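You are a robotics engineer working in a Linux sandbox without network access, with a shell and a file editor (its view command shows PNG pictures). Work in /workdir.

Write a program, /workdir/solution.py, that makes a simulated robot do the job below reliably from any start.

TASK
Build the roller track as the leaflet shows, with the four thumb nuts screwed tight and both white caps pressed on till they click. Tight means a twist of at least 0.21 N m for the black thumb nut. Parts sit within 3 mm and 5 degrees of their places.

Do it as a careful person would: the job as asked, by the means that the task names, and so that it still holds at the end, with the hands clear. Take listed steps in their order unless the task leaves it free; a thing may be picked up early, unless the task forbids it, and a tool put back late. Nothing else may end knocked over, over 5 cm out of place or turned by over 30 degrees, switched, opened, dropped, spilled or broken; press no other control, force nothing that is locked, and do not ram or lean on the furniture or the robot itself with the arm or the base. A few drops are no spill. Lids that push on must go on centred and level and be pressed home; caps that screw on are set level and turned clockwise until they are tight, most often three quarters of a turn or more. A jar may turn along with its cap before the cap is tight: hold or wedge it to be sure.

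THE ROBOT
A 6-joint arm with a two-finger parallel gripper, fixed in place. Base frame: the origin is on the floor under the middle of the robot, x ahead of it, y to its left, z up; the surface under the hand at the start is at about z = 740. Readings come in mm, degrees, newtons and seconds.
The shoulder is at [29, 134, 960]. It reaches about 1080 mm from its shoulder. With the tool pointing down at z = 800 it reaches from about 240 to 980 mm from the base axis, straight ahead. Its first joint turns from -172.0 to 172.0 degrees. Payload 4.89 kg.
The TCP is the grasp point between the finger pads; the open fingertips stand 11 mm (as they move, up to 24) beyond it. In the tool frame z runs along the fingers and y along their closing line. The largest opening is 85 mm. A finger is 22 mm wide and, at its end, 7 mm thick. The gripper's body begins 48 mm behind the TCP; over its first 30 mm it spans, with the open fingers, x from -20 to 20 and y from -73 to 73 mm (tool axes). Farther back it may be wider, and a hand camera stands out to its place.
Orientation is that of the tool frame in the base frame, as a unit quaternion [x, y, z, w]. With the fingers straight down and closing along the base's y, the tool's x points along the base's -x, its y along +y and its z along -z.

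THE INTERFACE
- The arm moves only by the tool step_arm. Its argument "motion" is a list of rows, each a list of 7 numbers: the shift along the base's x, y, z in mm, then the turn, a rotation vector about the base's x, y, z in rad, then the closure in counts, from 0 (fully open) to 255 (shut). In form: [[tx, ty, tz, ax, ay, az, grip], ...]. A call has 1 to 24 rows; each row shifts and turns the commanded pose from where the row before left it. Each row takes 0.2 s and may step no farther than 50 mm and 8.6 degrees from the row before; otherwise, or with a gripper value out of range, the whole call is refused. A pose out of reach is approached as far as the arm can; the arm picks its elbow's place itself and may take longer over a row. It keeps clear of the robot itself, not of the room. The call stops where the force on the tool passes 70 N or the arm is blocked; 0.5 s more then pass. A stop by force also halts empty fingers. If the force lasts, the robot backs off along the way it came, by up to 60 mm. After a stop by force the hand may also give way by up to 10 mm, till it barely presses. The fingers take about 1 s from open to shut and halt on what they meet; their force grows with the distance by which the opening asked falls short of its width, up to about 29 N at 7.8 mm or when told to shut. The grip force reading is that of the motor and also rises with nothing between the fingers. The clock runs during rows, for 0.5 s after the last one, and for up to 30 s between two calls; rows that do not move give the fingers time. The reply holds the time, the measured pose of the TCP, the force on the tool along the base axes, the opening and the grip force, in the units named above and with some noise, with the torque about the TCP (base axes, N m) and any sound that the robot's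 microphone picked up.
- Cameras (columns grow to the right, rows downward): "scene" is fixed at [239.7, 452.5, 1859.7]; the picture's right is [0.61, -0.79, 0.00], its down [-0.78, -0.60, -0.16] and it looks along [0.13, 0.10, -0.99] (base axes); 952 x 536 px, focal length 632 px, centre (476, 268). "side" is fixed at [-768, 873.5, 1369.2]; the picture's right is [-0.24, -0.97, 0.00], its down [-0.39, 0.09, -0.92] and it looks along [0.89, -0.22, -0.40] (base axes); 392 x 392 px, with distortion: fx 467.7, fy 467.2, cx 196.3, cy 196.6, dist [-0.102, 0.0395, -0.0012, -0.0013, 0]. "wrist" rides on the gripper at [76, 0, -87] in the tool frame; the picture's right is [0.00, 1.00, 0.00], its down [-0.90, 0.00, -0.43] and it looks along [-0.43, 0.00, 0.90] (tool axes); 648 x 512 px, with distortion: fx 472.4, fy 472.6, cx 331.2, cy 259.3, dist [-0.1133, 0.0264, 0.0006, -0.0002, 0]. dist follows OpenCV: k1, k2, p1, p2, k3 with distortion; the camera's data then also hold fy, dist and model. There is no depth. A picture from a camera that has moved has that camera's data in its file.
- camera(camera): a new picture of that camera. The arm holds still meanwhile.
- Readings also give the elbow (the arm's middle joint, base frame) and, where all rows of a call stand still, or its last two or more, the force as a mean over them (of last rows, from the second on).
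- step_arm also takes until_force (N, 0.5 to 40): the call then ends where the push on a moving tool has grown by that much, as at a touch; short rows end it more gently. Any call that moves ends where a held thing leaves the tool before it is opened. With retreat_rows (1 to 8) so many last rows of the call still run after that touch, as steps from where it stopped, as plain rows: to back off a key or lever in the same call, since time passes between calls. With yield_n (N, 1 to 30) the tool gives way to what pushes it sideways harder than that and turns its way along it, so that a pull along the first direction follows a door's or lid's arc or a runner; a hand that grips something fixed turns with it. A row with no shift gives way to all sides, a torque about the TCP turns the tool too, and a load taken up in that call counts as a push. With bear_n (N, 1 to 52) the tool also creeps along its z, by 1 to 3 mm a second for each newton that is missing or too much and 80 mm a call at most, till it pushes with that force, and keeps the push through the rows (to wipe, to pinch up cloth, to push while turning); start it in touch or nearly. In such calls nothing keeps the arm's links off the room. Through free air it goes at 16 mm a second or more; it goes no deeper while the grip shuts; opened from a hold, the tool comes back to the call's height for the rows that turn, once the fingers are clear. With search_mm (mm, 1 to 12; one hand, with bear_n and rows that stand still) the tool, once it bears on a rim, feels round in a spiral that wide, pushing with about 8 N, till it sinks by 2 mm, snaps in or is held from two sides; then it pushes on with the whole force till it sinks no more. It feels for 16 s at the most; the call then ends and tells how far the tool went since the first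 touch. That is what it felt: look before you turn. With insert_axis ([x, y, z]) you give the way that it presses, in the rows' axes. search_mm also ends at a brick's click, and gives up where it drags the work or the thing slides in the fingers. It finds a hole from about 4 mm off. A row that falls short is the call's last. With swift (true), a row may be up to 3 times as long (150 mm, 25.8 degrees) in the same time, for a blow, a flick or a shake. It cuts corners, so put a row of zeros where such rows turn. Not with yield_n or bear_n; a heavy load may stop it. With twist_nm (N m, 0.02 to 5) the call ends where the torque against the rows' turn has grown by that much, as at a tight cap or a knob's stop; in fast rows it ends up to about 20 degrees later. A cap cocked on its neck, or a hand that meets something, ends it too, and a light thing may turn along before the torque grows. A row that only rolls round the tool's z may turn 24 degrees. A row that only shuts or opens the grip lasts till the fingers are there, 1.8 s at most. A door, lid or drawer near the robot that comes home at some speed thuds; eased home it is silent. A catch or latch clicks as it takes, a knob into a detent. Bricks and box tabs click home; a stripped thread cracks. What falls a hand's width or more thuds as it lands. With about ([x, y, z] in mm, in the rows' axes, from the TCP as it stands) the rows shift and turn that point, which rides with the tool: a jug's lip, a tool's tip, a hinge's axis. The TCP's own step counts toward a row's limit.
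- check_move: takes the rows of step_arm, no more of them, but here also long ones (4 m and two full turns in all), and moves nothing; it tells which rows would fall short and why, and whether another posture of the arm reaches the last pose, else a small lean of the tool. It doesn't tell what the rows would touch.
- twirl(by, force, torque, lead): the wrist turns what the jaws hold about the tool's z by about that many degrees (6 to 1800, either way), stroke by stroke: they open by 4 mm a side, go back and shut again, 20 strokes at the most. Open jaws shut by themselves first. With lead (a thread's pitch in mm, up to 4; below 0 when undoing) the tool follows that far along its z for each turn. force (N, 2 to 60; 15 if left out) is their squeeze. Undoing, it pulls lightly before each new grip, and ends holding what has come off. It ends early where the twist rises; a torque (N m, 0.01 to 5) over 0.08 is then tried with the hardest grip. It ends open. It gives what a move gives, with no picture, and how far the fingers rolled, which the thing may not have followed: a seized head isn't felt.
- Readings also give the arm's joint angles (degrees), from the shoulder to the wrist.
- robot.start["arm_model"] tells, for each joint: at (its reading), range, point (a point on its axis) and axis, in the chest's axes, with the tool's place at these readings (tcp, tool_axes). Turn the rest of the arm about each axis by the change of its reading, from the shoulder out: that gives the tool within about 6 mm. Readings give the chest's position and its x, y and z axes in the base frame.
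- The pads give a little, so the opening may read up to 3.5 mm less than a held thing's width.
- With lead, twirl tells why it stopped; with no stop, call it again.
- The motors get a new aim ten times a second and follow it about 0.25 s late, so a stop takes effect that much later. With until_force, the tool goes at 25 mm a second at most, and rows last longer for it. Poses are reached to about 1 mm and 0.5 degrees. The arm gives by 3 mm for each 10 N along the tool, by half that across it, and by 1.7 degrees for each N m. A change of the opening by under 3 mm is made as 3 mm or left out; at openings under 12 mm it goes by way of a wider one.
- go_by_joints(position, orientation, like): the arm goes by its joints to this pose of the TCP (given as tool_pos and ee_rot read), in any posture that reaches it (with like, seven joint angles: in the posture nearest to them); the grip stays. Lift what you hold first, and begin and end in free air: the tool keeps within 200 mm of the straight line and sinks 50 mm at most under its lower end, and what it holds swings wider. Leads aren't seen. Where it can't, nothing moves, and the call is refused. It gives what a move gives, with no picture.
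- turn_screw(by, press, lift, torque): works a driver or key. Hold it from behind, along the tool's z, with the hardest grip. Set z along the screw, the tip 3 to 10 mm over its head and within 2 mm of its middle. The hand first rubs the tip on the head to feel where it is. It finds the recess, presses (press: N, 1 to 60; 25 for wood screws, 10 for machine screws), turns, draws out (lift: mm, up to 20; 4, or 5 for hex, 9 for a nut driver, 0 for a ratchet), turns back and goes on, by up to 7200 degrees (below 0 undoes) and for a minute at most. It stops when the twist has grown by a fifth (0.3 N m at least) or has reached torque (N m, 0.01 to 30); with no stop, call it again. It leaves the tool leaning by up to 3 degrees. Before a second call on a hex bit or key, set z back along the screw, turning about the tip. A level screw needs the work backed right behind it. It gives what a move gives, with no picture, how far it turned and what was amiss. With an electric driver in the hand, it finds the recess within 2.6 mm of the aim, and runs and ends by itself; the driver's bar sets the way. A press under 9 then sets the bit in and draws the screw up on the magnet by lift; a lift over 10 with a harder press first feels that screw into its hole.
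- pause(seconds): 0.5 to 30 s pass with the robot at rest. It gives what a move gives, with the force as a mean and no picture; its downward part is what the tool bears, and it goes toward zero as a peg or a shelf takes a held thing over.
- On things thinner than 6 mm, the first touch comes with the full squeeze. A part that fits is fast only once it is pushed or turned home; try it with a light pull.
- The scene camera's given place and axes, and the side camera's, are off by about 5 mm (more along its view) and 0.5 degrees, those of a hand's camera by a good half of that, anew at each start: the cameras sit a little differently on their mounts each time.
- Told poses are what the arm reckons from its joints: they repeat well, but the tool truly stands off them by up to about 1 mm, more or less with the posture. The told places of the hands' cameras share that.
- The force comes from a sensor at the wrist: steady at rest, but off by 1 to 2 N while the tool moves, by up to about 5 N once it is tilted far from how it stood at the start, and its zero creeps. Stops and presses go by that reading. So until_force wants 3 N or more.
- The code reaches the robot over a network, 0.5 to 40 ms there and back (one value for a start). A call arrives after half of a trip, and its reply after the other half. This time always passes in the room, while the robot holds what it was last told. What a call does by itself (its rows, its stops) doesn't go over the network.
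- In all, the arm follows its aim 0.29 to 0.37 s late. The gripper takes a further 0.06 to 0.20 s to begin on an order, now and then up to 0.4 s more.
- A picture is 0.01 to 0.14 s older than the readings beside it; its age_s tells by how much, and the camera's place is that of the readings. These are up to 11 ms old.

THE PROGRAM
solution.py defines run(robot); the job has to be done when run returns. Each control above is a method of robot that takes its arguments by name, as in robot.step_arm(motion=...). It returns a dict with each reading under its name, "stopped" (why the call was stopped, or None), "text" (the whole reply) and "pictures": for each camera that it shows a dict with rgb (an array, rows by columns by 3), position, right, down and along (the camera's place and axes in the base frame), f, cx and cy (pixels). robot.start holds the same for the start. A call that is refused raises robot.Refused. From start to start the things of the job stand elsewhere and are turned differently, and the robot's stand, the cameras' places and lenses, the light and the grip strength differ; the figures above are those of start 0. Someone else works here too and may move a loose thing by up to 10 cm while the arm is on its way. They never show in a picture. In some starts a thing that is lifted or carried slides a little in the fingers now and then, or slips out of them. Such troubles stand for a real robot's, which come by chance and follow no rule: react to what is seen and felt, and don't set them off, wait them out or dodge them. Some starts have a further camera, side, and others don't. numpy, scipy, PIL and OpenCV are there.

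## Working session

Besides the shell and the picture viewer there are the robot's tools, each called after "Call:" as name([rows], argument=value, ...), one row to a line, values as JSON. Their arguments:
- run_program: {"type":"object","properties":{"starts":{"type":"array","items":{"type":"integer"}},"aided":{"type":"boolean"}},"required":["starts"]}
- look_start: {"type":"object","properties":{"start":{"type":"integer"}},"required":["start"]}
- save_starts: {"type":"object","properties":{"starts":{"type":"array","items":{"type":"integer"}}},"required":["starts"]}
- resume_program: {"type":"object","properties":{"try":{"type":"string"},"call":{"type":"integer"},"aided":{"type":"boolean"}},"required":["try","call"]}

Start 0 reads:
clock: 0.0
tool_pos: [474.3, 233.4, 1076.6]
ee_rot: [-0.001, 1.0, 0.0, 0.0]
ft_force: [0.0, 0.0, 0.0]
ft_torque: [0.0, 0.0, 0.0]
opening: 85.2
grip_force: 0.1
joint angles: [13.0, -4.1, 0.0, 103.7, 99.6, 90.1, 13.0]
elbow: [29.1, -0.2, 1384.2]
chest position: [0.1, -0.1, 960.0]
chest axes: [[1.0, 0.0, 0.0], [0.0, 1.0, 0.0], [0.0, 0.0, 1.0]]
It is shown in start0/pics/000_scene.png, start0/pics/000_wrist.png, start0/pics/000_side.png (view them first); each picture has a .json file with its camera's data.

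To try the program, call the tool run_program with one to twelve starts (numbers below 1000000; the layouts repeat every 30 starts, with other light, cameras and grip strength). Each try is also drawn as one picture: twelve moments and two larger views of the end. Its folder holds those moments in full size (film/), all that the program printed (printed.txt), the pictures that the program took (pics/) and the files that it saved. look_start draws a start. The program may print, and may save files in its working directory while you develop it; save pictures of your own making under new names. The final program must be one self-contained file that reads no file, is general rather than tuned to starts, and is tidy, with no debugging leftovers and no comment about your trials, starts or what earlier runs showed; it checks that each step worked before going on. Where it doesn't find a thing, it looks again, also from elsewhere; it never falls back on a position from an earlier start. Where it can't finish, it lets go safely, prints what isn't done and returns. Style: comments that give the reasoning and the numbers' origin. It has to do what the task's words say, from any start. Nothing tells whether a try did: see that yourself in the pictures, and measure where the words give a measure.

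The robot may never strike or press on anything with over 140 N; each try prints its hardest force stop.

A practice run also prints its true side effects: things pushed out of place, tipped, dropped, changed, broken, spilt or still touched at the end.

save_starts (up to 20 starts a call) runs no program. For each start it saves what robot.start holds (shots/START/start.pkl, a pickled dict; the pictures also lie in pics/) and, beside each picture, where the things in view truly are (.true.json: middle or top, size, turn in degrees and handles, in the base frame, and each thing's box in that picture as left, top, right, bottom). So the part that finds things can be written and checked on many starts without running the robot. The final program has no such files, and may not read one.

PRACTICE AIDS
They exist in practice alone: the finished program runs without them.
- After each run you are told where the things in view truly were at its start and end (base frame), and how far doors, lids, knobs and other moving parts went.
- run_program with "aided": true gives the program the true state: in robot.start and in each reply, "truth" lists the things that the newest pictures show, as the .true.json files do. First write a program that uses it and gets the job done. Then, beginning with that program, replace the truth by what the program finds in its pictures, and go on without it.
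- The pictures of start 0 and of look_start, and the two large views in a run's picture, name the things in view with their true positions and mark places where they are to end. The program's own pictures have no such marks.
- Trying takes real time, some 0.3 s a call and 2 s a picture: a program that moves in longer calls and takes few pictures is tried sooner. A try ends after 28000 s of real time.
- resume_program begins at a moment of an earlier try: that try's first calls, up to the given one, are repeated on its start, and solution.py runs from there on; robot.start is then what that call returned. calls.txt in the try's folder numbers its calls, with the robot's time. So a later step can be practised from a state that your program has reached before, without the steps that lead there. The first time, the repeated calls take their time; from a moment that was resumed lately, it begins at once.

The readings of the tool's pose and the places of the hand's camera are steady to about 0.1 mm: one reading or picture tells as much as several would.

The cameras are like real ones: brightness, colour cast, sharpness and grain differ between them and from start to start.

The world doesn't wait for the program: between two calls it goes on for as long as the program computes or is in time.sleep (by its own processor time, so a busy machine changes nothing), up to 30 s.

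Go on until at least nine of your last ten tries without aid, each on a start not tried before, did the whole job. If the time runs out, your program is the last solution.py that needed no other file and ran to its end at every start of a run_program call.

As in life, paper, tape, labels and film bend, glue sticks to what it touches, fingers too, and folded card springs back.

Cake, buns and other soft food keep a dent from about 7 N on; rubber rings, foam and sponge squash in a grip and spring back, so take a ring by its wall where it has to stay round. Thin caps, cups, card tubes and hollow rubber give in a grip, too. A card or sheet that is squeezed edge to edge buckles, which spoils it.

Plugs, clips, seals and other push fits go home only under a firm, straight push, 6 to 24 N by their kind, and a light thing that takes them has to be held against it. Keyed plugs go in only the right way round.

```bash
cd /workdir; ls -laR . | head -50; cat start0/pics/*.json; nproc; free -g; python3 -c "import cv2, scipy, numpy; print(cv2.__version__, scipy.__version__, numpy.__version__)"
```

```text
.:
total 16
drwxr-xr-x  4 agent agent 4096 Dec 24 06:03 .
drwxr-xr-x 22 root  root  4096 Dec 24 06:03 ..
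drwxr-xr-x  2 agent agent 4096 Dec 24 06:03 pics
drwxr-xr-x  3 agent agent 4096 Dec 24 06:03 start0

./pics:
total 8
drwxr-xr-x 2 agent agent 4096 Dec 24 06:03 .
drwxr-xr-x 4 agent agent 4096 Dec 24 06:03 ..

./start0:
total 12
drwxr-xr-x 3 agent agent 4096 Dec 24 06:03 .
drwxr-xr-x 4 agent agent 4096 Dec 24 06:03 ..
drwxr-xr-x 2 agent agent 4096 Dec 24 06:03 pics

./start0/pics:
total 1484
drwxr-xr-x 2 agent agent   4096 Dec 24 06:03 .
drwxr-xr-x 3 agent agent   4096 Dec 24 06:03 ..
-rw-r--r-- 1 agent agent    194 Jan  1  1970 000_scene.json
-rw-r--r-- 1 agent agent 784960 Jan  1  1970 000_scene.png
-rw-r--r-- 1 agent agent    277 Jan  1  1970 000_side.json
-rw-r--r-- 1 agent agent 254685 Jan  1  1970 000_side.png
-rw-r--r-- 1 agent agent    271 Jan  1  1970 000_wrist.json
-rw-r--r-- 1 agent agent 451104 Jan  1  1970 000_wrist.png
{"position": [239.7, 452.5, 1859.7], "right": [0.6082, -0.7938, 0.0], "down": [-0.7833, -0.6001, -0.1622], "along": [0.1288, 0.0987, -0.9868], "f": 632.5, "cx": 476.0, "cy": 268.0, "age_s": 0.1}{"position": [-768.0, 873.5, 1369.2], "right": [-0.2363, -0.9717, 0.0], "down": [-0.3862, 0.0939, -0.9176], "along": [0.8917, -0.2168, -0.3974], "f": 467.7, "cx": 196.3, "cy": 196.6, "fy": 467.2, "dist": [-0.102, 0.0395, -0.0012, -0.0013, 0], "model": "radial", "age_s": 0.039}{"position": [397.8, 233.2, 1163.4], "right": [0.0012, 1.0, -0.0013], "down": [0.9023, -0.0005, 0.431], "along": [0.431, -0.0018, -0.9023], "f": 472.4, "cx": 331.2, "cy": 259.3, "fy": 472.6, "dist": [-0.1133, 0.0264, 0.0006, -0.0002, 0], "model": "radial", "age_s": 0.03}2
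               total        used        free      shared  buff/cache   available
Mem:               3           0           3           0           0           3
Swap:              0           0           0
4.12.0 1.16.1 2.3.5
```

View /workdir/start0/pics/000_scene.png

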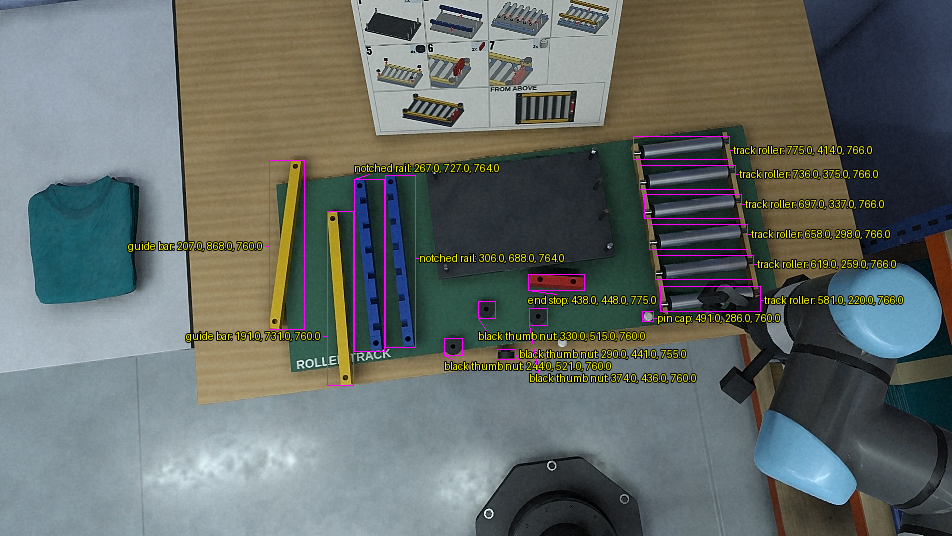

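View /workdir/start0/pics/000_wrist.png

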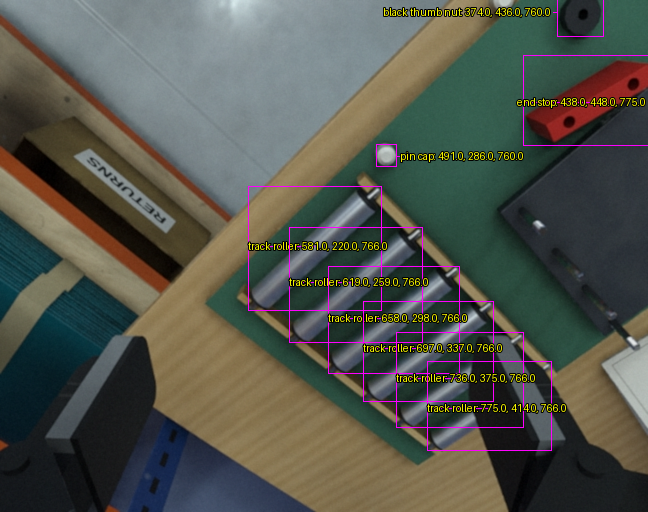

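View /workdir/start0/pics/000_side.png

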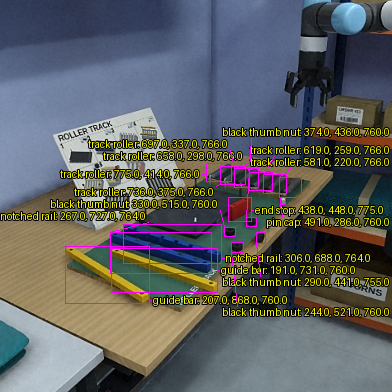

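Call:
save_starts(starts=[0,1,2,3,4,5,6,7,8,9,10,11,12,13,14,15,16,17,18,19])

```text
shots/0: start.pkl, pics/000_scene.true.json, pics/000_wrist.true.json, pics/000_side.true.json
shots/1: start.pkl, pics/000_scene.true.json, pics/000_wrist.true.json, pics/000_side.true.json
shots/2: start.pkl, pics/000_scene.true.json, pics/000_wrist.true.json, pics/000_side.true.json
shots/3: start.pkl, pics/000_scene.true.json, pics/000_wrist.true.json, pics/000_side.true.json
shots/4: start.pkl, pics/000_scene.true.json, pics/000_wrist.true.json, pics/000_side.true.json
shots/5: start.pkl, pics/000_scene.true.json, pics/000_wrist.true.json, pics/000_side.true.json
shots/6: start.pkl, pics/000_scene.true.json, pics/000_wrist.true.json, pics/000_side.true.json
shots/7: start.pkl, pics/000_scene.true.json, pics/000_wrist.true.json, pics/000_side.true.json
shots/8: start.pkl, pics/000_scene.true.json, pics/000_wrist.true.json, pics/000_side.true.json
shots/9: start.pkl, pics/000_scene.true.json, pics/000_wrist.true.json, pics/000_side.true.json
shots/10: start.pkl, pics/000_scene.true.json, pics/000_wrist.true.json, pics/000_side.true.json
shots/11: start.pkl, pics/000_scene.true.json, pics/000_wrist.true.json, pics/000_side.true.json
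shots/12: start.pkl, pics/000_scene.true.json, pics/000_wrist.true.json, pics/000_side.true.json
shots/13: start.pkl, pics/000_scene.true.json, pics/000_wrist.true.json, pics/000_side.true.json
shots/14: start.pkl, pics/000_scene.true.json, pics/000_wrist.true.json, pics/000_side.true.json
shots/15: start.pkl, pics/000_scene.true.json, pics/000_wrist.true.json, pics/000_side.true.json
shots/16: start.pkl, pics/000_scene.true.json, pics/000_wrist.true.json, pics/000_side.true.json
shots/17: start.pkl, pics/000_scene.true.json, pics/000_wrist.true.json, pics/000_side.true.json
shots/18: start.pkl, pics/000_scene.true.json, pics/000_wrist.true.json, pics/000_side.true.json
shots/19: start.pkl, pics/000_scene.true.json, pics/000_wrist.true.json, pics/000_side.true.json
```

```bash
cd /workdir; ls shots shots/0 shots/0/*; cat shots/0/pics/*scene*.true.json
```

```text
shots/0/start.pkl

shots:
0
1
10
11
12
13
14
15
16
17
18
19
2
3
4
5
6
7
8
9

shots/0:
pics
start.pkl

shots/0/pics:
000_scene.json
000_scene.png
000_scene.true.json
000_side.json
000_side.png
000_side.true.json
000_wrist.json
000_wrist.png
000_wrist.true.json
{"time_s": 0.0, "things": [{"name": "notched rail", "centre": [306.0, 688.0, 764.0], "size": [304.0, 18.0, 24.0], "yaw": -135.0, "tilt": 0, "foot_top_z": [752.0, 776.0], "box": [385, 175, 415, 347]}, {"name": "guide bar", "centre": [191.0, 731.0, 760.0], "size": [304.0, 18.0, 16.0], "yaw": -136.0, "tilt": 0, "foot_top_z": [752.0, 768.0], "box": [327, 211, 353, 385]}, {"name": "notched rail", "centre": [267.0, 727.0, 764.0], "size": [304.0, 18.0, 24.0], "yaw": 45.0, "tilt": 0, "foot_top_z": [752.0, 776.0], "box": [354, 179, 384, 351]}, {"name": "guide bar", "centre": [207.0, 868.0, 760.0], "size": [304.0, 18.0, 16.0], "yaw": -147.0, "tilt": 0, "foot_top_z":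 [752.0, 768.0], "box": [269, 160, 304, 329]}, {"name": "track roller", "centre": [581.0, 220.0, 766.0], "size": [25.0, 172.0, 25.0], "yaw": 45.0, "tilt": 9, "foot_top_z": [752.0, 780.0], "box": [660, 286, 760, 311]}, {"name": "track roller", "centre": [619.0, 259.0, 766.0], "size": [25.0, 172.0, 25.0], "yaw": 45.0, "tilt": 9, "foot_top_z": [752.0, 780.0], "box": [655, 255, 753, 279]}, {"name": "track roller", "centre": [658.0, 298.0, 766.0], "size": [25.0, 172.0, 25.0], "yaw": 45.0, "tilt": 9, "foot_top_z": [752.0, 780.0], "box": [649, 224, 747, 249]}, {"name": "track roller", "centre": [697.0, 337.0, 766.0], "size": [25.0, 172.0, 25.0], "yaw": 45.0, "tilt": 9, "foot_top_z": [752.0, 780.0], "box": [644, 194, 741, 218]}, {"name": "track roller", "centre": [736.0, 375.0, 766.0], "size": [25.0, 172.0, 25.0], "yaw": 45.0, "tilt": 9, "foot_top_z": [752.0, 780.0], "box": [639, 165, 735, 189]}, {"name": "track roller", "centre": [775.0, 414.0, 766.0], "size": [25.0, 172.0, 25.0], "yaw": 45.0, "tilt": 9, "foot_top_z": [752.0, 780.0], "box": [633, 136, 729, 159]}, {"name": "end stop", "centre": [438.0, 448.0, 775.0], "size": [16.0, 90.0, 46.0], "yaw": -147.0, "tilt": 0, "foot_top_z": [752.0, 798.0], "box": [528, 274, 584, 290]}, {"name": "black thumb nut", "centre": [290.0, 441.0, 755.0], "size": [30.0, 30.0, 16.0], "yaw": -51.0, "tilt": 90, "foot_top_z": [734.0, 776.0], "box": [497, 349, 515, 359]}, {"name": "black thumb nut", "centre": [330.0, 515.0, 760.0], "size": [30.0, 30.0, 16.0], "yaw": -28.0, "tilt": 0, "foot_top_z": [752.0, 768.0], "box": [478, 301, 495, 318]}, {"name": "black thumb nut", "centre": [244.0, 521.0, 760.0], "size": [30.0, 30.0, 16.0], "yaw": -172.0, "tilt": 0, "foot_top_z": [752.0, 768.0], "box": [444, 338, 462, 355]}, {"name": "black thumb nut", "centre":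 [374.0, 436.0, 760.0], "size": [30.0, 30.0, 16.0], "yaw": -45.0, "tilt": 0, "foot_top_z": [752.0, 768.0], "box": [529, 308, 547, 325]}, {"name": "pin cap", "centre": [491.0, 286.0, 760.0], "size": [16.0, 16.0, 17.0], "yaw": 89.0, "tilt": 0, "foot_top_z": [752.0, 769.0], "box": [642, 311, 653, 321]}]}
```

Call:
save_starts(starts=[20,21,22,23,24,25,26,27,28,29,30,31,32,33,34,35,36,37,38,39])

```text
shots/20: start.pkl, pics/000_scene.true.json, pics/000_wrist.true.json, pics/000_side.true.json
shots/21: start.pkl, pics/000_scene.true.json, pics/000_wrist.true.json, pics/000_side.true.json
shots/22: start.pkl, pics/000_scene.true.json, pics/000_wrist.true.json, pics/000_side.true.json
shots/23: start.pkl, pics/000_scene.true.json, pics/000_wrist.true.json, pics/000_side.true.json
shots/24: start.pkl, pics/000_scene.true.json, pics/000_wrist.true.json, pics/000_side.true.json
shots/25: start.pkl, pics/000_scene.true.json, pics/000_wrist.true.json, pics/000_side.true.json
shots/26: start.pkl, pics/000_scene.true.json, pics/000_wrist.true.json, pics/000_side.true.json
shots/27: start.pkl, pics/000_scene.true.json, pics/000_wrist.true.json, pics/000_side.true.json
shots/28: start.pkl, pics/000_scene.true.json, pics/000_wrist.true.json, pics/000_side.true.json
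shots/29: start.pkl, pics/000_scene.true.json, pics/000_wrist.true.json, pics/000_side.true.json
shots/30: start.pkl, pics/000_scene.true.json, pics/000_wrist.true.json, pics/000_side.true.json
shots/31: start.pkl, pics/000_scene.true.json, pics/000_wrist.true.json, pics/000_side.true.json
shots/32: start.pkl, pics/000_scene.true.json, pics/000_wrist.true.json, pics/000_side.true.json
shots/33: start.pkl, pics/000_scene.true.json, pics/000_wrist.true.json, pics/000_side.true.json
shots/34: start.pkl, pics/000_scene.true.json, pics/000_wrist.true.json, pics/000_side.true.json
shots/35: start.pkl, pics/000_scene.true.json, pics/000_wrist.true.json, pics/000_side.true.json
shots/36: start.pkl, pics/000_scene.true.json, pics/000_wrist.true.json, pics/000_side.true.json
shots/37: start.pkl, pics/000_scene.true.json, pics/000_wrist.true.json, pics/000_side.true.json
shots/38: start.pkl, pics/000_scene.true.json, pics/000_wrist.true.json, pics/000_side.true.json
shots/39: start.pkl, pics/000_scene.true.json, pics/000_wrist.true.json, pics/000_side.true.json
```

```bash
cd /workdir; cat > /tmp/a.py <<'E'
import pickle,numpy as np,cv2,json
d=pickle.load(open('shots/0/start.pkl','rb'))
for k,v in d.items():
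    if k=='pictures':
        for c,p in v.items(): print(c,{a:(b.shape if a=='rgb' else b) for a,b in p.items()})
    else: print(k,v)
for s in range(0,20,4):
    ims=[]
    for t in range(s,s+4):
        d=pickle.load(open(f'shots/{t}/start.pkl','rb'))
        im=d['pictures']['scene']['rgb'][...,::-1].copy()
        print(t,im.shape,d['pictures']['scene']['f'],d['pictures']['scene']['position'],d['pictures']['wrist']['rgb'].shape,d['pictures']['wrist']['f'],list(d['pictures']),d['tool_pos'])
        im=cv2.resize(im,(952,536))
        cv2.putText(im,str(t),(10,30),0,1,(0,0,255),2)
        ims.append(im)
    cv2.imwrite(f'/tmp/m{s}.png',np.vstack([np.hstack(ims[:2]),np.hstack(ims[2:])]))
E
python3 /tmp/a.py
```

```text
stopped None
text clock: 0.0
tool_pos: [474.3, 233.4, 1076.6]
ee_rot: [-0.001, 1.0, 0.0, 0.0]
ft_force: [0.0, 0.0, 0.0]
ft_torque: [0.0, 0.0, 0.0]
opening: 85.2
grip_force: 0.1
joint angles: [13.0, -4.1, 0.0, 103.7, 99.6, 90.1, 13.0]
elbow: [29.1, -0.2, 1384.2]
chest position: [0.1, -0.1, 960.0]
chest axes: [[1.0, 0.0, 0.0], [0.0, 1.0, 0.0], [0.0, 0.0, 1.0]]
clock 0.0
tool_pos [474.3, 233.4, 1076.6]
ee_rot [-0.001, 1.0, 0.0, 0.0]
ft_force [0.0, 0.0, 0.0]
ft_torque [0.0, 0.0, 0.0]
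opening 85.2
grip_force 0.1
joint angles [13.0, -4.1, 0.0, 103.7, 99.6, 90.1, 13.0]
elbow [29.1, -0.2, 1384.2]
chest position [0.1, -0.1, 960.0]
chest axes [[1.0, 0.0, 0.0], [0.0, 1.0, 0.0], [0.0, 0.0, 1.0]]
scene {'position': array([ 239.7,  452.5, 1859.7]), 'right': array([ 0.6082, -0.7938,  0.    ]), 'down': array([-0.7833, -0.6001, -0.1622]), 'along': array([ 0.1288,  0.0987, -0.9868]), 'f': 632.5, 'cx': 476.0, 'cy': 268.0, 'age_s': 0.1, 'rgb': (536, 952, 3)}
wrist {'position': array([ 397.8,  233.2, 1163.4]), 'right': array([ 0.0012,  1.    , -0.0013]), 'down': array([ 9.023e-01, -5.000e-04,  4.310e-01]), 'along': array([ 0.431 , -0.0018, -0.9023]), 'f': 472.4, 'cx': 331.2, 'cy': 259.3, 'fy': 472.6, 'dist': array([-0.1133,  0.0264,  0.0006, -0.0002,  0.    ]), 'model': 'radial', 'age_s': 0.03, 'rgb': (512, 648, 3)}
side {'position': array([-768. ,  873.5, 1369.2]), 'right': array([-0.2363, -0.9717,  0.    ]), 'down': array([-0.3862,  0.0939, -0.9176]), 'along': array([ 0.8917, -0.2168, -0.3974]), 'f': 467.7, 'cx': 196.3, 'cy': 196.6, 'fy': 467.2, 'dist': array([-0.102 ,  0.0395, -0.0012, -0.0013,  0.    ]), 'model': 'radial', 'age_s': 0.039, 'rgb': (392, 392, 3)}
arm_model {'at': [13.04, -4.1, 0.0, 103.68, 99.59, 90.05, 12.98], 'range': [[-170.0, 170.0], [-95.0, 112.0], [0.0, 0.0], [2.0, 164.0], [-66.0, 273.0], [-170.0, 170.0], [-175.0, 175.0]], 'point': [[60.0, 0.0, 0.0], [28.9, 134.4, 0.0], [28.9, 134.4, 0.0], [28.8, 0.0, 423.9], [405.4, 87.2, 358.7], [376.7, 210.9, 358.7], [474.2, 233.4, 258.7]], 'axis': [[0.0, 0.0, 1.0], [-0.2257, 0.9742, 0.0], [0.0, 0.0, 0.0], [-0.2257, 0.9742, 0.0], [0.2257, -0.9742, 0.0], [-0.9742, -0.2257, -0.0002], [0.0004, -0.0008, -1.0]], 'slides': [False, False, False, False, False, False, False], 'tcp': [474.2, 233.3, 116.7], 'tool_axes':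 [[-1.0, -0.0011, -0.0004], [-0.0011, 1.0, -0.0008], [0.0004, -0.0008, -1.0]]}
0 (536, 952, 3) 632.5 [ 239.7  452.5 1859.7] (512, 648, 3) 472.4 ['scene', 'wrist', 'side'] [474.3, 233.4, 1076.6]
1 (536, 952, 3) 736.3 [ 446.2  414.4 1895.7] (512, 648, 3) 472.4 ['scene', 'wrist', 'side'] [504.1, 145.6, 1080.0]
2 (536, 952, 3) 655.3 [ 476.8  191.6 1816.7] (512, 648, 3) 472.4 ['scene', 'wrist', 'side'] [440.4, 229.7, 1085.5]
3 (536, 952, 3) 499.5 [ 367.3  601.2 1885.8] (512, 648, 3) 472.4 ['scene', 'wrist', 'side'] [70.1, 484.0, 1036.2]
4 (536, 952, 3) 560.1 [ 483.2  799.5 1841.5] (512, 648, 3) 472.4 ['scene', 'wrist', 'side'] [317.8, 480.4, 1081.0]
5 (536, 952, 3) 684.3 [ 228.3  474.8 1881.7] (512, 648, 3) 472.4 ['scene', 'wrist', 'side'] [415.0, 370.3, 1024.7]
6 (536, 952, 3) 736.3 [ 382.7  480.7 1881.8] (512, 648, 3) 472.4 ['scene', 'wrist', 'side'] [325.3, 508.1, 1085.5]
7 (536, 952, 3) 650.9 [ 342.3  418.9 1864.2] (512, 648, 3) 472.4 ['scene', 'wrist', 'side'] [57.6, 474.7, 1006.6]
8 (536, 952, 3) 689.4 [ 252.6  365.2 1859.8] (512, 648, 3) 472.4 ['scene', 'wrist', 'side'] [526.0, 138.3, 1059.5]
9 (536, 952, 3) 561.0 [ 345.1  547.9 1872.9] (512, 648, 3) 472.4 ['scene', 'wrist', 'side'] [141.7, 418.3, 1081.1]
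10 (536, 952, 3) 736.3 [ 288.7  230.6 1834.7] (512, 648, 3) 472.4 ['scene', 'wrist', 'side'] [26.1, 590.0, 1018.7]
11 (536, 952, 3) 650.4 [ 391.5  238.7 1837.1] (512, 648, 3) 472.4 ['scene', 'wrist', 'side'] [397.3, 198.9, 1099.1]
12 (536, 952, 3) 622.9 [ 454.7  687.7 1904.6] (512, 648, 3) 472.4 ['scene', 'wrist', 'side'] [332.3, 457.3, 1075.5]
13 (536, 952, 3) 708.9 [ 289.1  262.5 1797.3] (512, 648, 3) 472.4 ['scene', 'wrist', 'side'] [561.8, 184.3, 1031.0]
14 (536, 952, 3) 539.6 [ 162.   539.2 1886.1] (512, 648, 3) 472.4 ['scene', 'wrist', 'side'] [551.7, 306.4, 1054.7]
15 (536, 952, 3) 734.5 [ 390.7  308.8 1884.3] (512, 648, 3) 472.4 ['scene', 'wrist', 'side'] [552.1, 94.0, 1030.3]
16 (536, 952, 3) 736.3 [  74.8  330.2 1845.2] (512, 648, 3) 472.4 ['scene', 'wrist', 'side'] [43.2, 468.2, 1019.3]
17 (536, 952, 3) 688.8 [ 211.1  489.6 1909.6] (512, 648, 3) 472.4 ['scene', 'wrist', 'side'] [226.5, 388.0, 1073.0]
18 (536, 952, 3) 698.0 [ 302.6  305.3 1840.3] (512, 648, 3) 472.4 ['scene', 'wrist', 'side'] [-10.8, 607.7, 1068.4]
19 (536, 952, 3) 718.0 [ 404.1  309.2 1870. ] (512, 648, 3) 472.4 ['scene', 'wrist', 'side'] [591.0, 128.7, 1050.1]
```

View /tmp/m0.png

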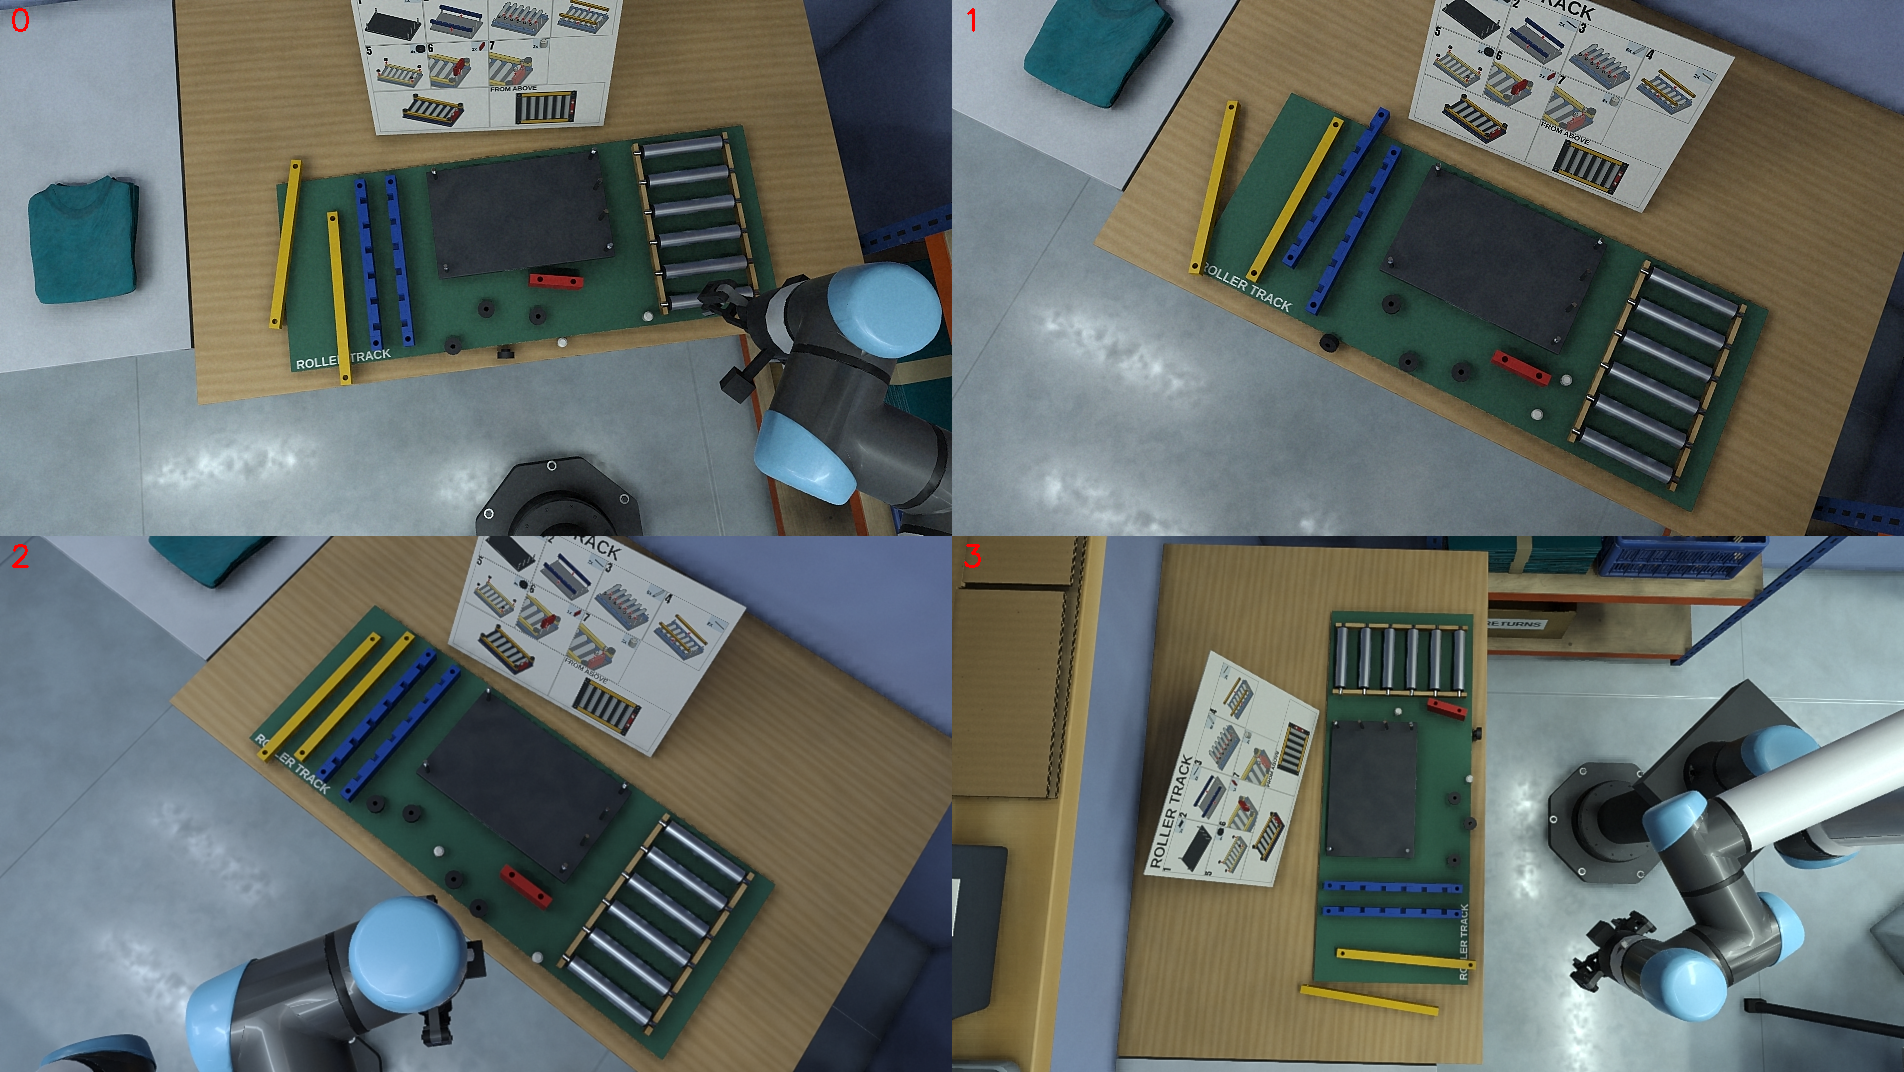

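View /tmp/m4.png

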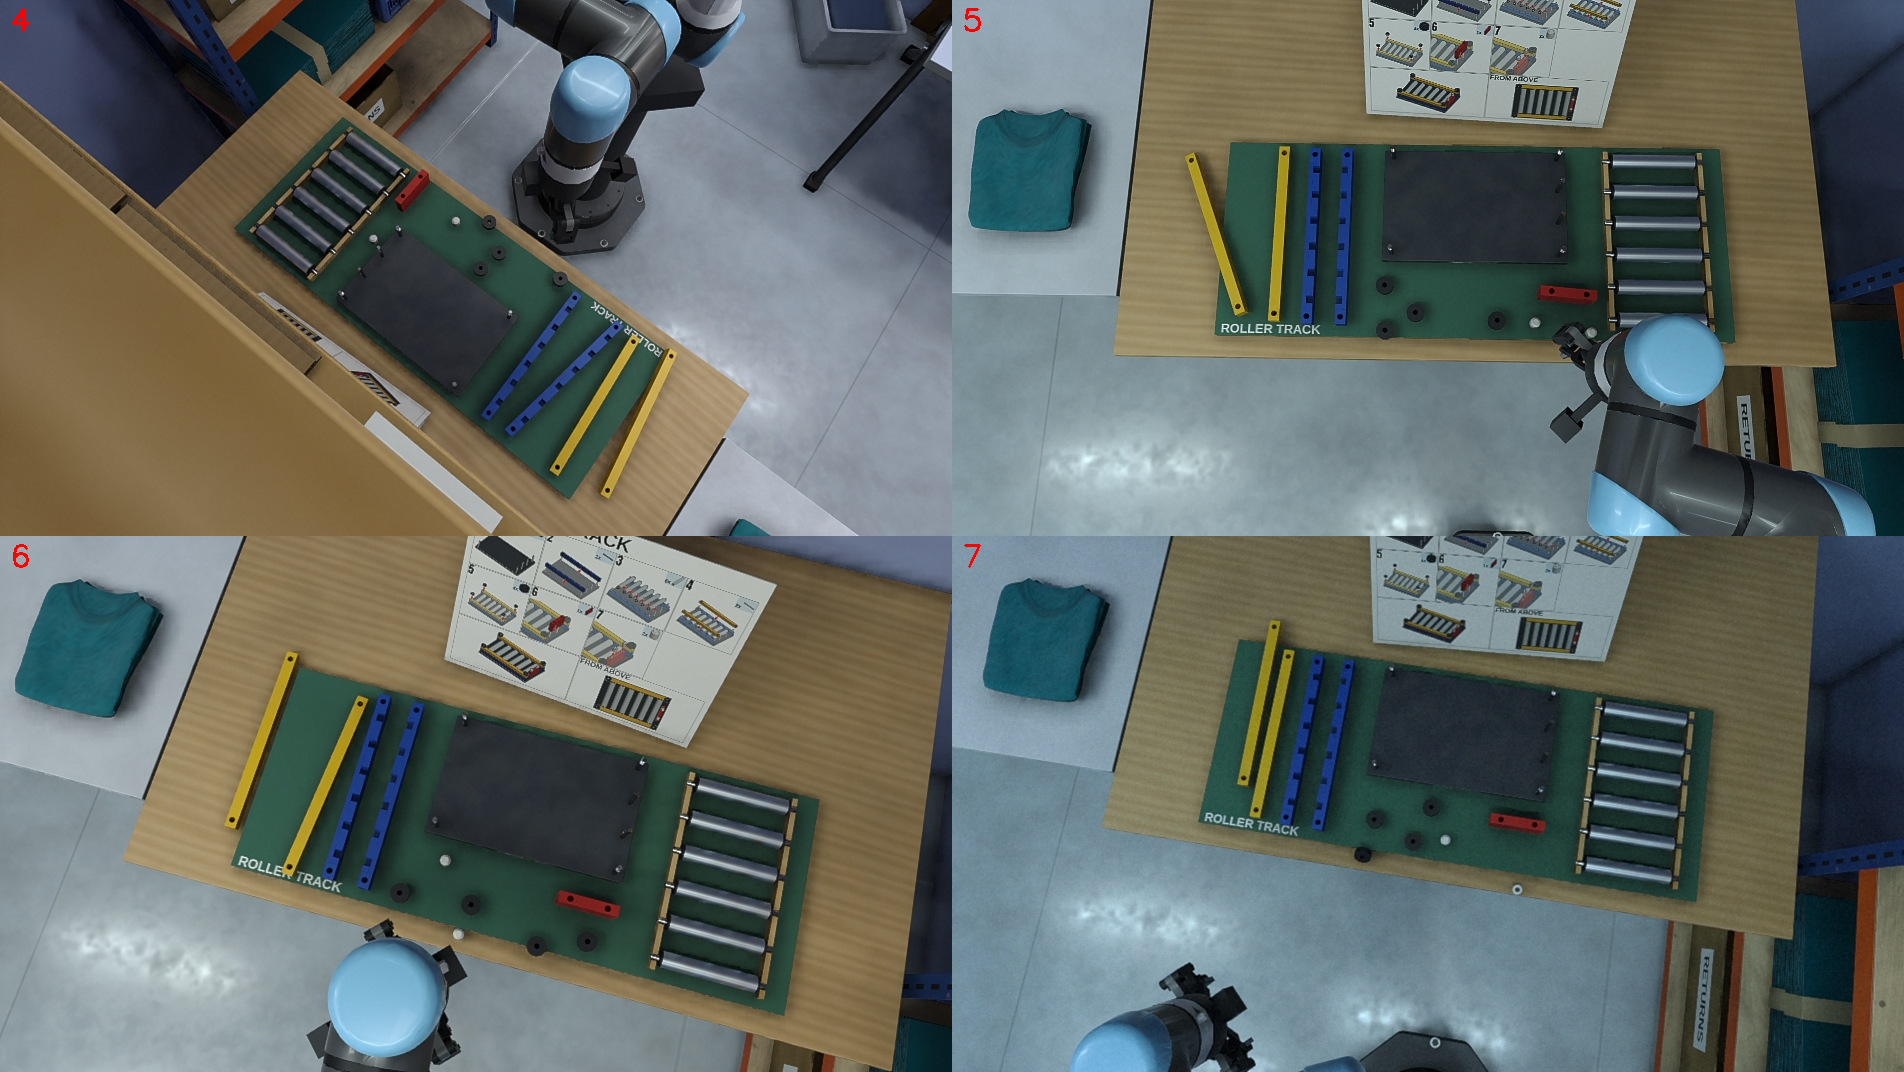

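View /tmp/m8.png

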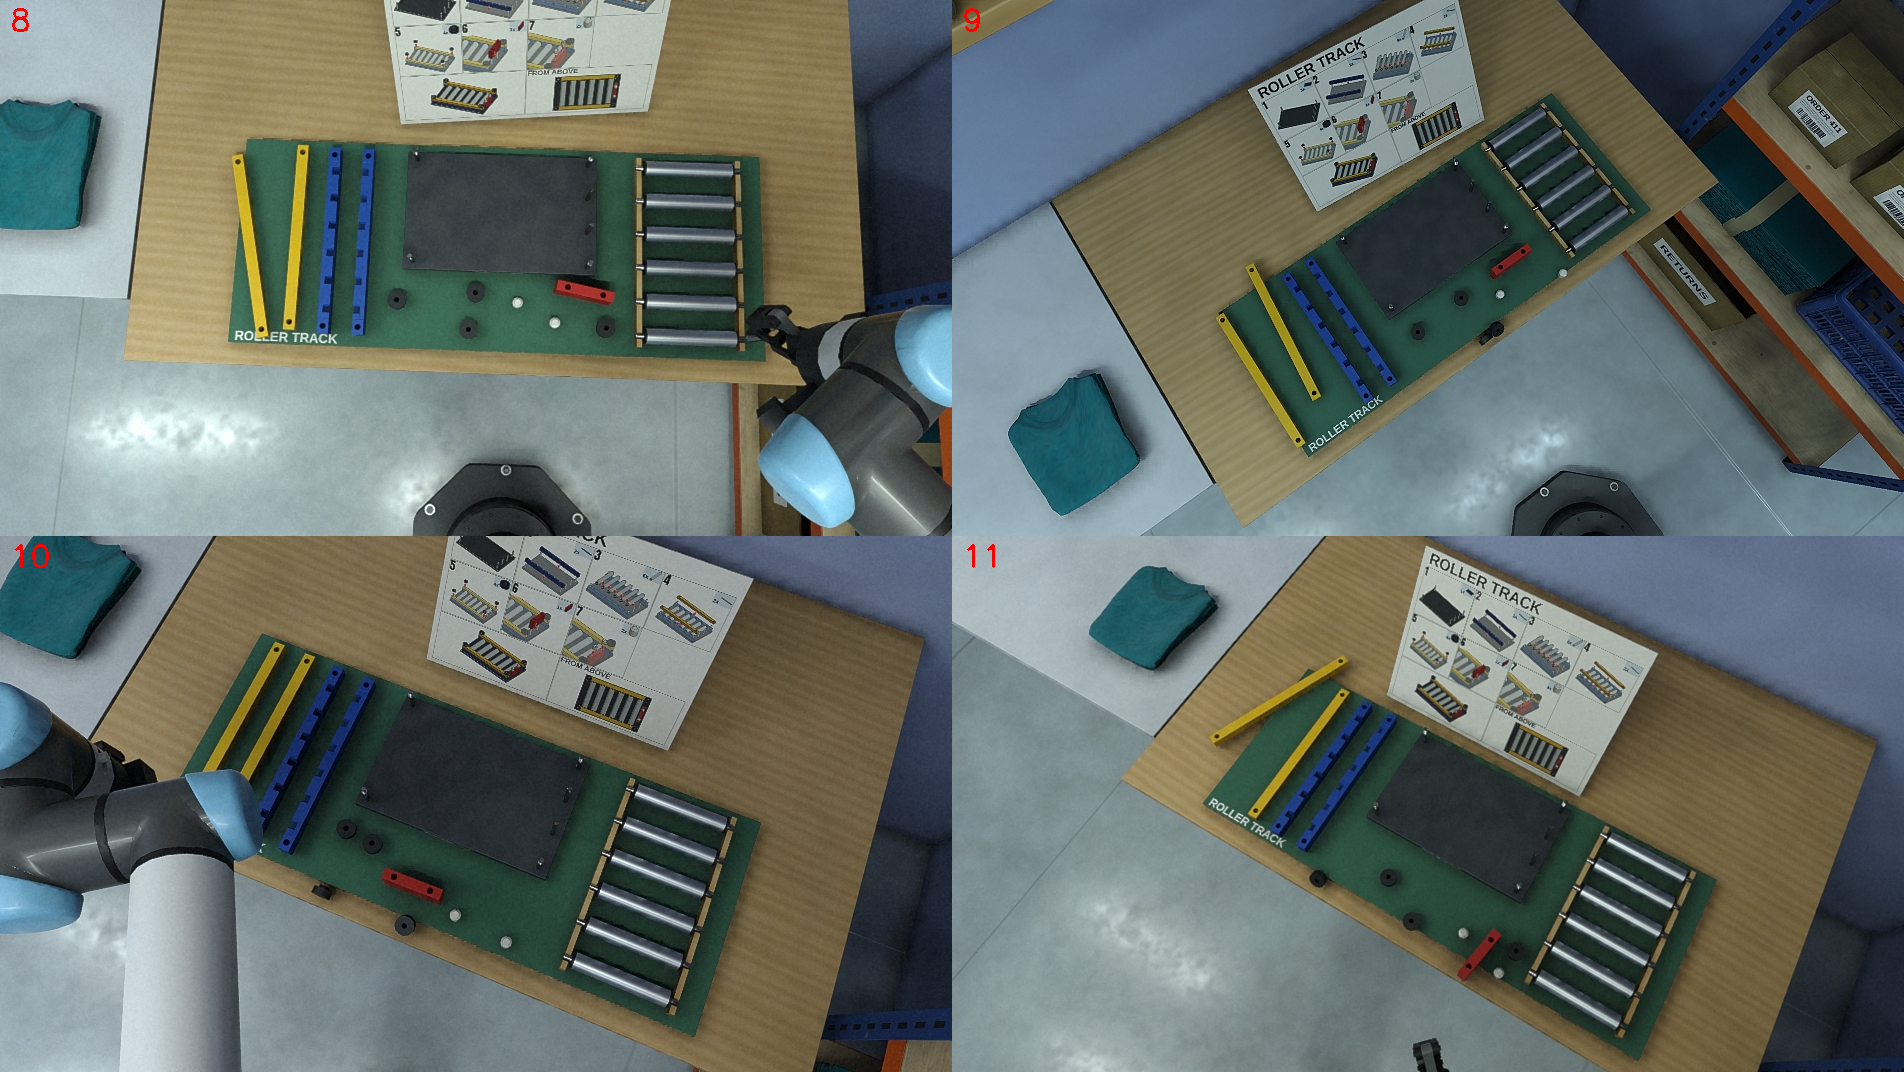

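```bash
cd /workdir; cat > /tmp/a.py <<'E'
import pickle,numpy as np,cv2,json,glob
for s in range(0,40):
    seen={}
    for f in sorted(glob.glob(f'shots/{s}/pics/*.true.json')):
        for t in json.load(open(f))['things']:
            seen[(t['name'],tuple(t['centre']))]=t
    from collections import Counter
    c=Counter(k[0] for k in seen)
    print(s,dict(c))
    for k,t in seen.items():
        if (t['name']!='track roller' and (t['tilt']!=0 or t['foot_top_z'][0]!=752)) : print('    ',t['name'],t['centre'],t['size'],t['yaw'],t['tilt'],t['foot_top_z'], {a:b for a,b in t.items() if a not in ('name','centre','size','yaw','tilt','foot_top_z','box')})
E
python3 /tmp/a.py
```

```text
0 {'notched rail': 2, 'guide bar': 2, 'track roller': 6, 'end stop': 1, 'black thumb nut': 4, 'pin cap': 1}
     black thumb nut [290.0, 441.0, 755.0] [30.0, 30.0, 16.0] -51.0 90 [734.0, 776.0] {}
1 {'notched rail': 2, 'guide bar': 2, 'track roller': 6, 'end stop': 1, 'black thumb nut': 4, 'pin cap': 1}
     guide bar [254.0, 906.0, 756.0] [304.0, 18.0, 16.0] -117.0 8 [740.0, 771.0] {}
     black thumb nut [354.0, 599.0, 753.0] [30.0, 30.0, 16.0] -76.0 53 [732.0, 775.0] {}
2 {'notched rail': 2, 'guide bar': 2, 'track roller': 6, 'end stop': 1, 'black thumb nut': 4, 'pin cap': 1}
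3 {'notched rail': 2, 'guide bar': 2, 'track roller': 6, 'end stop': 1, 'black thumb nut': 4, 'pin cap': 1}
     guide bar [235.0, 895.0, 749.0] [304.0, 18.0, 16.0] -143.0 90 [740.0, 758.0] {}
     black thumb nut [499.0, 307.0, 755.0] [30.0, 30.0, 16.0] 135.0 90 [738.0, 772.0] {}
4 {'notched rail': 2, 'guide bar': 2, 'track roller': 6, 'end stop': 1, 'black thumb nut': 4, 'pin cap': 1}
     guide bar [160.0, 800.0, 755.0] [304.0, 18.0, 16.0] -127.0 13 [740.0, 770.0] {}
5 {'notched rail': 2, 'guide bar': 2, 'track roller': 6, 'end stop': 1, 'black thumb nut': 4, 'pin cap': 1}
     guide bar [189.0, 952.0, 759.0] [304.0, 18.0, 16.0] 67.0 9 [740.0, 777.0] {}
6 {'notched rail': 2, 'guide bar': 2, 'track roller': 6, 'end stop': 1, 'black thumb nut': 4, 'pin cap': 1}
     guide bar [278.0, 983.0, 748.0] [304.0, 18.0, 16.0] 45.0 0 [740.0, 756.0] {}
7 {'notched rail': 2, 'guide bar': 2, 'track roller': 6, 'end stop': 1, 'black thumb nut': 4, 'pin cap': 1}
     black thumb nut [309.0, 574.0, 754.0] [30.0, 30.0, 16.0] 116.0 53 [733.0, 775.0] {}
8 {'notched rail': 2, 'guide bar': 2, 'track roller': 6, 'end stop': 1, 'black thumb nut': 4, 'pin cap': 1}
9 {'notched rail': 2, 'guide bar': 2, 'track roller': 6, 'end stop': 1, 'black thumb nut': 4, 'pin cap': 1}
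     black thumb nut [494.0, 453.0, 755.0] [30.0, 30.0, 16.0] 137.0 90 [735.0, 775.0] {}
     black thumb nut [518.0, 434.0, 753.0] [30.0, 30.0, 16.0] 138.0 48 [736.0, 770.0] {}
10 {'notched rail': 2, 'guide bar': 2, 'track roller': 6, 'end stop': 1, 'black thumb nut': 4, 'pin cap': 1}
     black thumb nut [159.0, 504.0, 755.0] [30.0, 30.0, 16.0] 134.0 90 [739.0, 771.0] {}
     black thumb nut [256.0, 412.0, 750.0] [30.0, 30.0, 16.0] 149.0 23 [736.0, 765.0] {}
11 {'notched rail': 2, 'guide bar': 2, 'track roller': 6, 'end stop': 1, 'black thumb nut': 4, 'pin cap': 1}
     black thumb nut [288.0, 594.0, 754.0] [30.0, 30.0, 16.0] 180.0 55 [732.0, 776.0] {}
12 {'notched rail': 2, 'guide bar': 2, 'track roller': 6, 'end stop': 1, 'black thumb nut': 4, 'pin cap': 1}
     guide bar [223.0, 912.0, 759.0] [304.0, 18.0, 16.0] 16.0 8 [740.0, 778.0] {}
     black thumb nut [295.0, 515.0, 751.0] [30.0, 30.0, 16.0] 142.0 24 [736.0, 765.0] {}
13 {'notched rail': 2, 'guide bar': 2, 'track roller': 6, 'end stop': 1, 'black thumb nut': 4, 'pin cap': 1}
14 {'notched rail': 2, 'guide bar': 2, 'track roller': 6, 'end stop': 1, 'black thumb nut': 4, 'pin cap': 1}
     guide bar [117.0, 869.0, 760.0] [304.0, 18.0, 16.0] -151.0 14 [740.0, 780.0] {}
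15 {'notched rail': 2, 'guide bar': 2, 'track roller': 6, 'end stop': 1, 'black thumb nut': 4, 'pin cap': 1}
     guide bar [221.0, 939.0, 755.0] [304.0, 18.0, 16.0] -124.0 11 [740.0, 770.0] {}
16 {'notched rail': 2, 'guide bar': 2, 'track roller': 6, 'end stop': 1, 'black thumb nut': 4, 'pin cap': 1}
     guide bar [73.0, 871.0, 749.0] [304.0, 18.0, 16.0] -129.0 90 [740.0, 758.0] {}
17 {'notched rail': 2, 'guide bar': 2, 'track roller': 6, 'end stop': 1, 'black thumb nut': 4, 'pin cap': 1}
     guide bar [190.0, 932.0, 756.0] [304.0, 18.0, 16.0] -96.0 5 [740.0, 773.0] {}
18 {'notched rail': 2, 'guide bar': 2, 'track roller': 6, 'end stop': 1, 'black thumb nut': 4, 'pin cap': 1}
19 {'notched rail': 2, 'guide bar': 2, 'track roller': 6, 'end stop': 1, 'black thumb nut': 4, 'pin cap': 1}
20 {'notched rail': 2, 'guide bar': 2, 'track roller': 6, 'end stop': 1, 'black thumb nut': 4, 'pin cap': 1}
21 {'notched rail': 2, 'guide bar': 2, 'track roller': 6, 'end stop': 1, 'black thumb nut': 4, 'pin cap': 1}
     guide bar [161.0, 962.0, 757.0] [304.0, 18.0, 16.0] 89.0 5 [740.0, 774.0] {}
     black thumb nut [252.0, 554.0, 755.0] [30.0, 30.0, 16.0] 137.0 90 [735.0, 775.0] {}
22 {'notched rail': 2, 'guide bar': 2, 'track roller': 6, 'end stop': 1, 'black thumb nut': 4, 'pin cap': 1}
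     guide bar [134.0, 893.0, 759.0] [304.0, 18.0, 16.0] -112.0 9 [740.0, 778.0] {}
23 {'notched rail': 2, 'guide bar': 2, 'track roller': 6, 'end stop': 1, 'black thumb nut': 4, 'pin cap': 1}
24 {'notched rail': 2, 'guide bar': 2, 'track roller': 6, 'end stop': 1, 'black thumb nut': 4, 'pin cap': 1}
     guide bar [305.0, 942.0, 757.0] [304.0, 18.0, 16.0] -118.0 9 [740.0, 774.0] {}
     black thumb nut [457.0, 425.0, 753.0] [30.0, 30.0, 16.0] 127.0 52 [734.0, 773.0] {}
25 {'notched rail': 2, 'guide bar': 2, 'track roller': 6, 'end stop': 1, 'black thumb nut': 4, 'pin cap': 1}
     guide bar [271.0, 968.0, 757.0] [304.0, 18.0, 16.0] 35.0 15 [740.0, 774.0] {}
     black thumb nut [420.0, 460.0, 750.0] [30.0, 30.0, 16.0] 94.0 24 [735.0, 766.0] {}
     black thumb nut [461.0, 420.0, 751.0] [30.0, 30.0, 16.0] 9.0 26 [734.0, 767.0] {}
     black thumb nut [286.0, 597.0, 754.0] [30.0, 30.0, 16.0] 161.0 54 [732.0, 776.0] {}
26 {'notched rail': 2, 'guide bar': 2, 'track roller': 6, 'end stop': 1, 'black thumb nut': 4, 'pin cap': 1}
     guide bar [70.0, 893.0, 760.0] [304.0, 18.0, 16.0] -150.0 14 [740.0, 779.0] {}
     black thumb nut [255.0, 414.0, 753.0] [30.0, 30.0, 16.0] -135.0 47 [737.0, 769.0] {}
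27 {'notched rail': 2, 'guide bar': 2, 'track roller': 6, 'end stop': 1, 'black thumb nut': 4, 'pin cap': 1}
     black thumb nut [313.0, 351.0, 750.0] [30.0, 30.0, 16.0] 53.0 22 [736.0, 764.0] {}
28 {'notched rail': 2, 'guide bar': 2, 'track roller': 6, 'end stop': 1, 'black thumb nut': 4, 'pin cap': 1}
     guide bar [96.0, 824.0, 757.0] [304.0, 18.0, 16.0] 81.0 5 [740.0, 774.0] {}
29 {'notched rail': 2, 'guide bar': 2, 'track roller': 6, 'end stop': 1, 'black thumb nut': 4, 'pin cap': 1}
     guide bar [204.0, 899.0, 758.0] [304.0, 18.0, 16.0] 65.0 10 [740.0, 776.0] {}
30 {'notched rail': 2, 'guide bar': 2, 'track roller': 6, 'end stop': 1, 'black thumb nut': 4, 'pin cap': 1}
     black thumb nut [290.0, 441.0, 755.0] [30.0, 30.0, 16.0] -51.0 90 [734.0, 776.0] {}
31 {'notched rail': 2, 'guide bar': 2, 'track roller': 6, 'end stop': 1, 'black thumb nut': 4, 'pin cap': 1}
     guide bar [254.0, 906.0, 756.0] [304.0, 18.0, 16.0] -117.0 8 [740.0, 771.0] {}
     black thumb nut [354.0, 599.0, 753.0] [30.0, 30.0, 16.0] -76.0 53 [732.0, 775.0] {}
32 {'notched rail': 2, 'guide bar': 2, 'track roller': 6, 'end stop': 1, 'black thumb nut': 4, 'pin cap': 1}
33 {'notched rail': 2, 'guide bar': 2, 'track roller': 6, 'end stop': 1, 'black thumb nut': 4, 'pin cap': 1}
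     guide bar [235.0, 895.0, 749.0] [304.0, 18.0, 16.0] -143.0 90 [740.0, 758.0] {}
     black thumb nut [499.0, 307.0, 755.0] [30.0, 30.0, 16.0] 135.0 90 [738.0, 772.0] {}
34 {'notched rail': 2, 'guide bar': 2, 'track roller': 6, 'end stop': 1, 'black thumb nut': 4, 'pin cap': 1}
     guide bar [160.0, 800.0, 755.0] [304.0, 18.0, 16.0] -127.0 13 [740.0, 770.0] {}
35 {'notched rail': 2, 'guide bar': 2, 'track roller': 6, 'end stop': 1, 'black thumb nut': 4, 'pin cap': 1}
     guide bar [189.0, 952.0, 759.0] [304.0, 18.0, 16.0] 67.0 9 [740.0, 777.0] {}
36 {'notched rail': 2, 'guide bar': 2, 'track roller': 6, 'end stop': 1, 'black thumb nut': 4, 'pin cap': 1}
     guide bar [278.0, 983.0, 748.0] [304.0, 18.0, 16.0] 45.0 0 [740.0, 756.0] {}
37 {'notched rail': 2, 'guide bar': 2, 'track roller': 6, 'end stop': 1, 'black thumb nut': 4, 'pin cap': 1}
     black thumb nut [309.0, 574.0, 754.0] [30.0, 30.0, 16.0] 116.0 53 [733.0, 775.0] {}
38 {'notched rail': 2, 'guide bar': 2, 'track roller': 6, 'end stop': 1, 'black thumb nut': 4, 'pin cap': 1}
39 {'notched rail': 2, 'guide bar': 2, 'track roller': 6, 'end stop': 1, 'black thumb nut': 4, 'pin cap': 1}
     black thumb nut [494.0, 453.0, 755.0] [30.0, 30.0, 16.0] 137.0 90 [735.0, 775.0] {}
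     black thumb nut [518.0, 434.0, 753.0] [30.0, 30.0, 16.0] 138.0 48 [736.0, 770.0] {}
```

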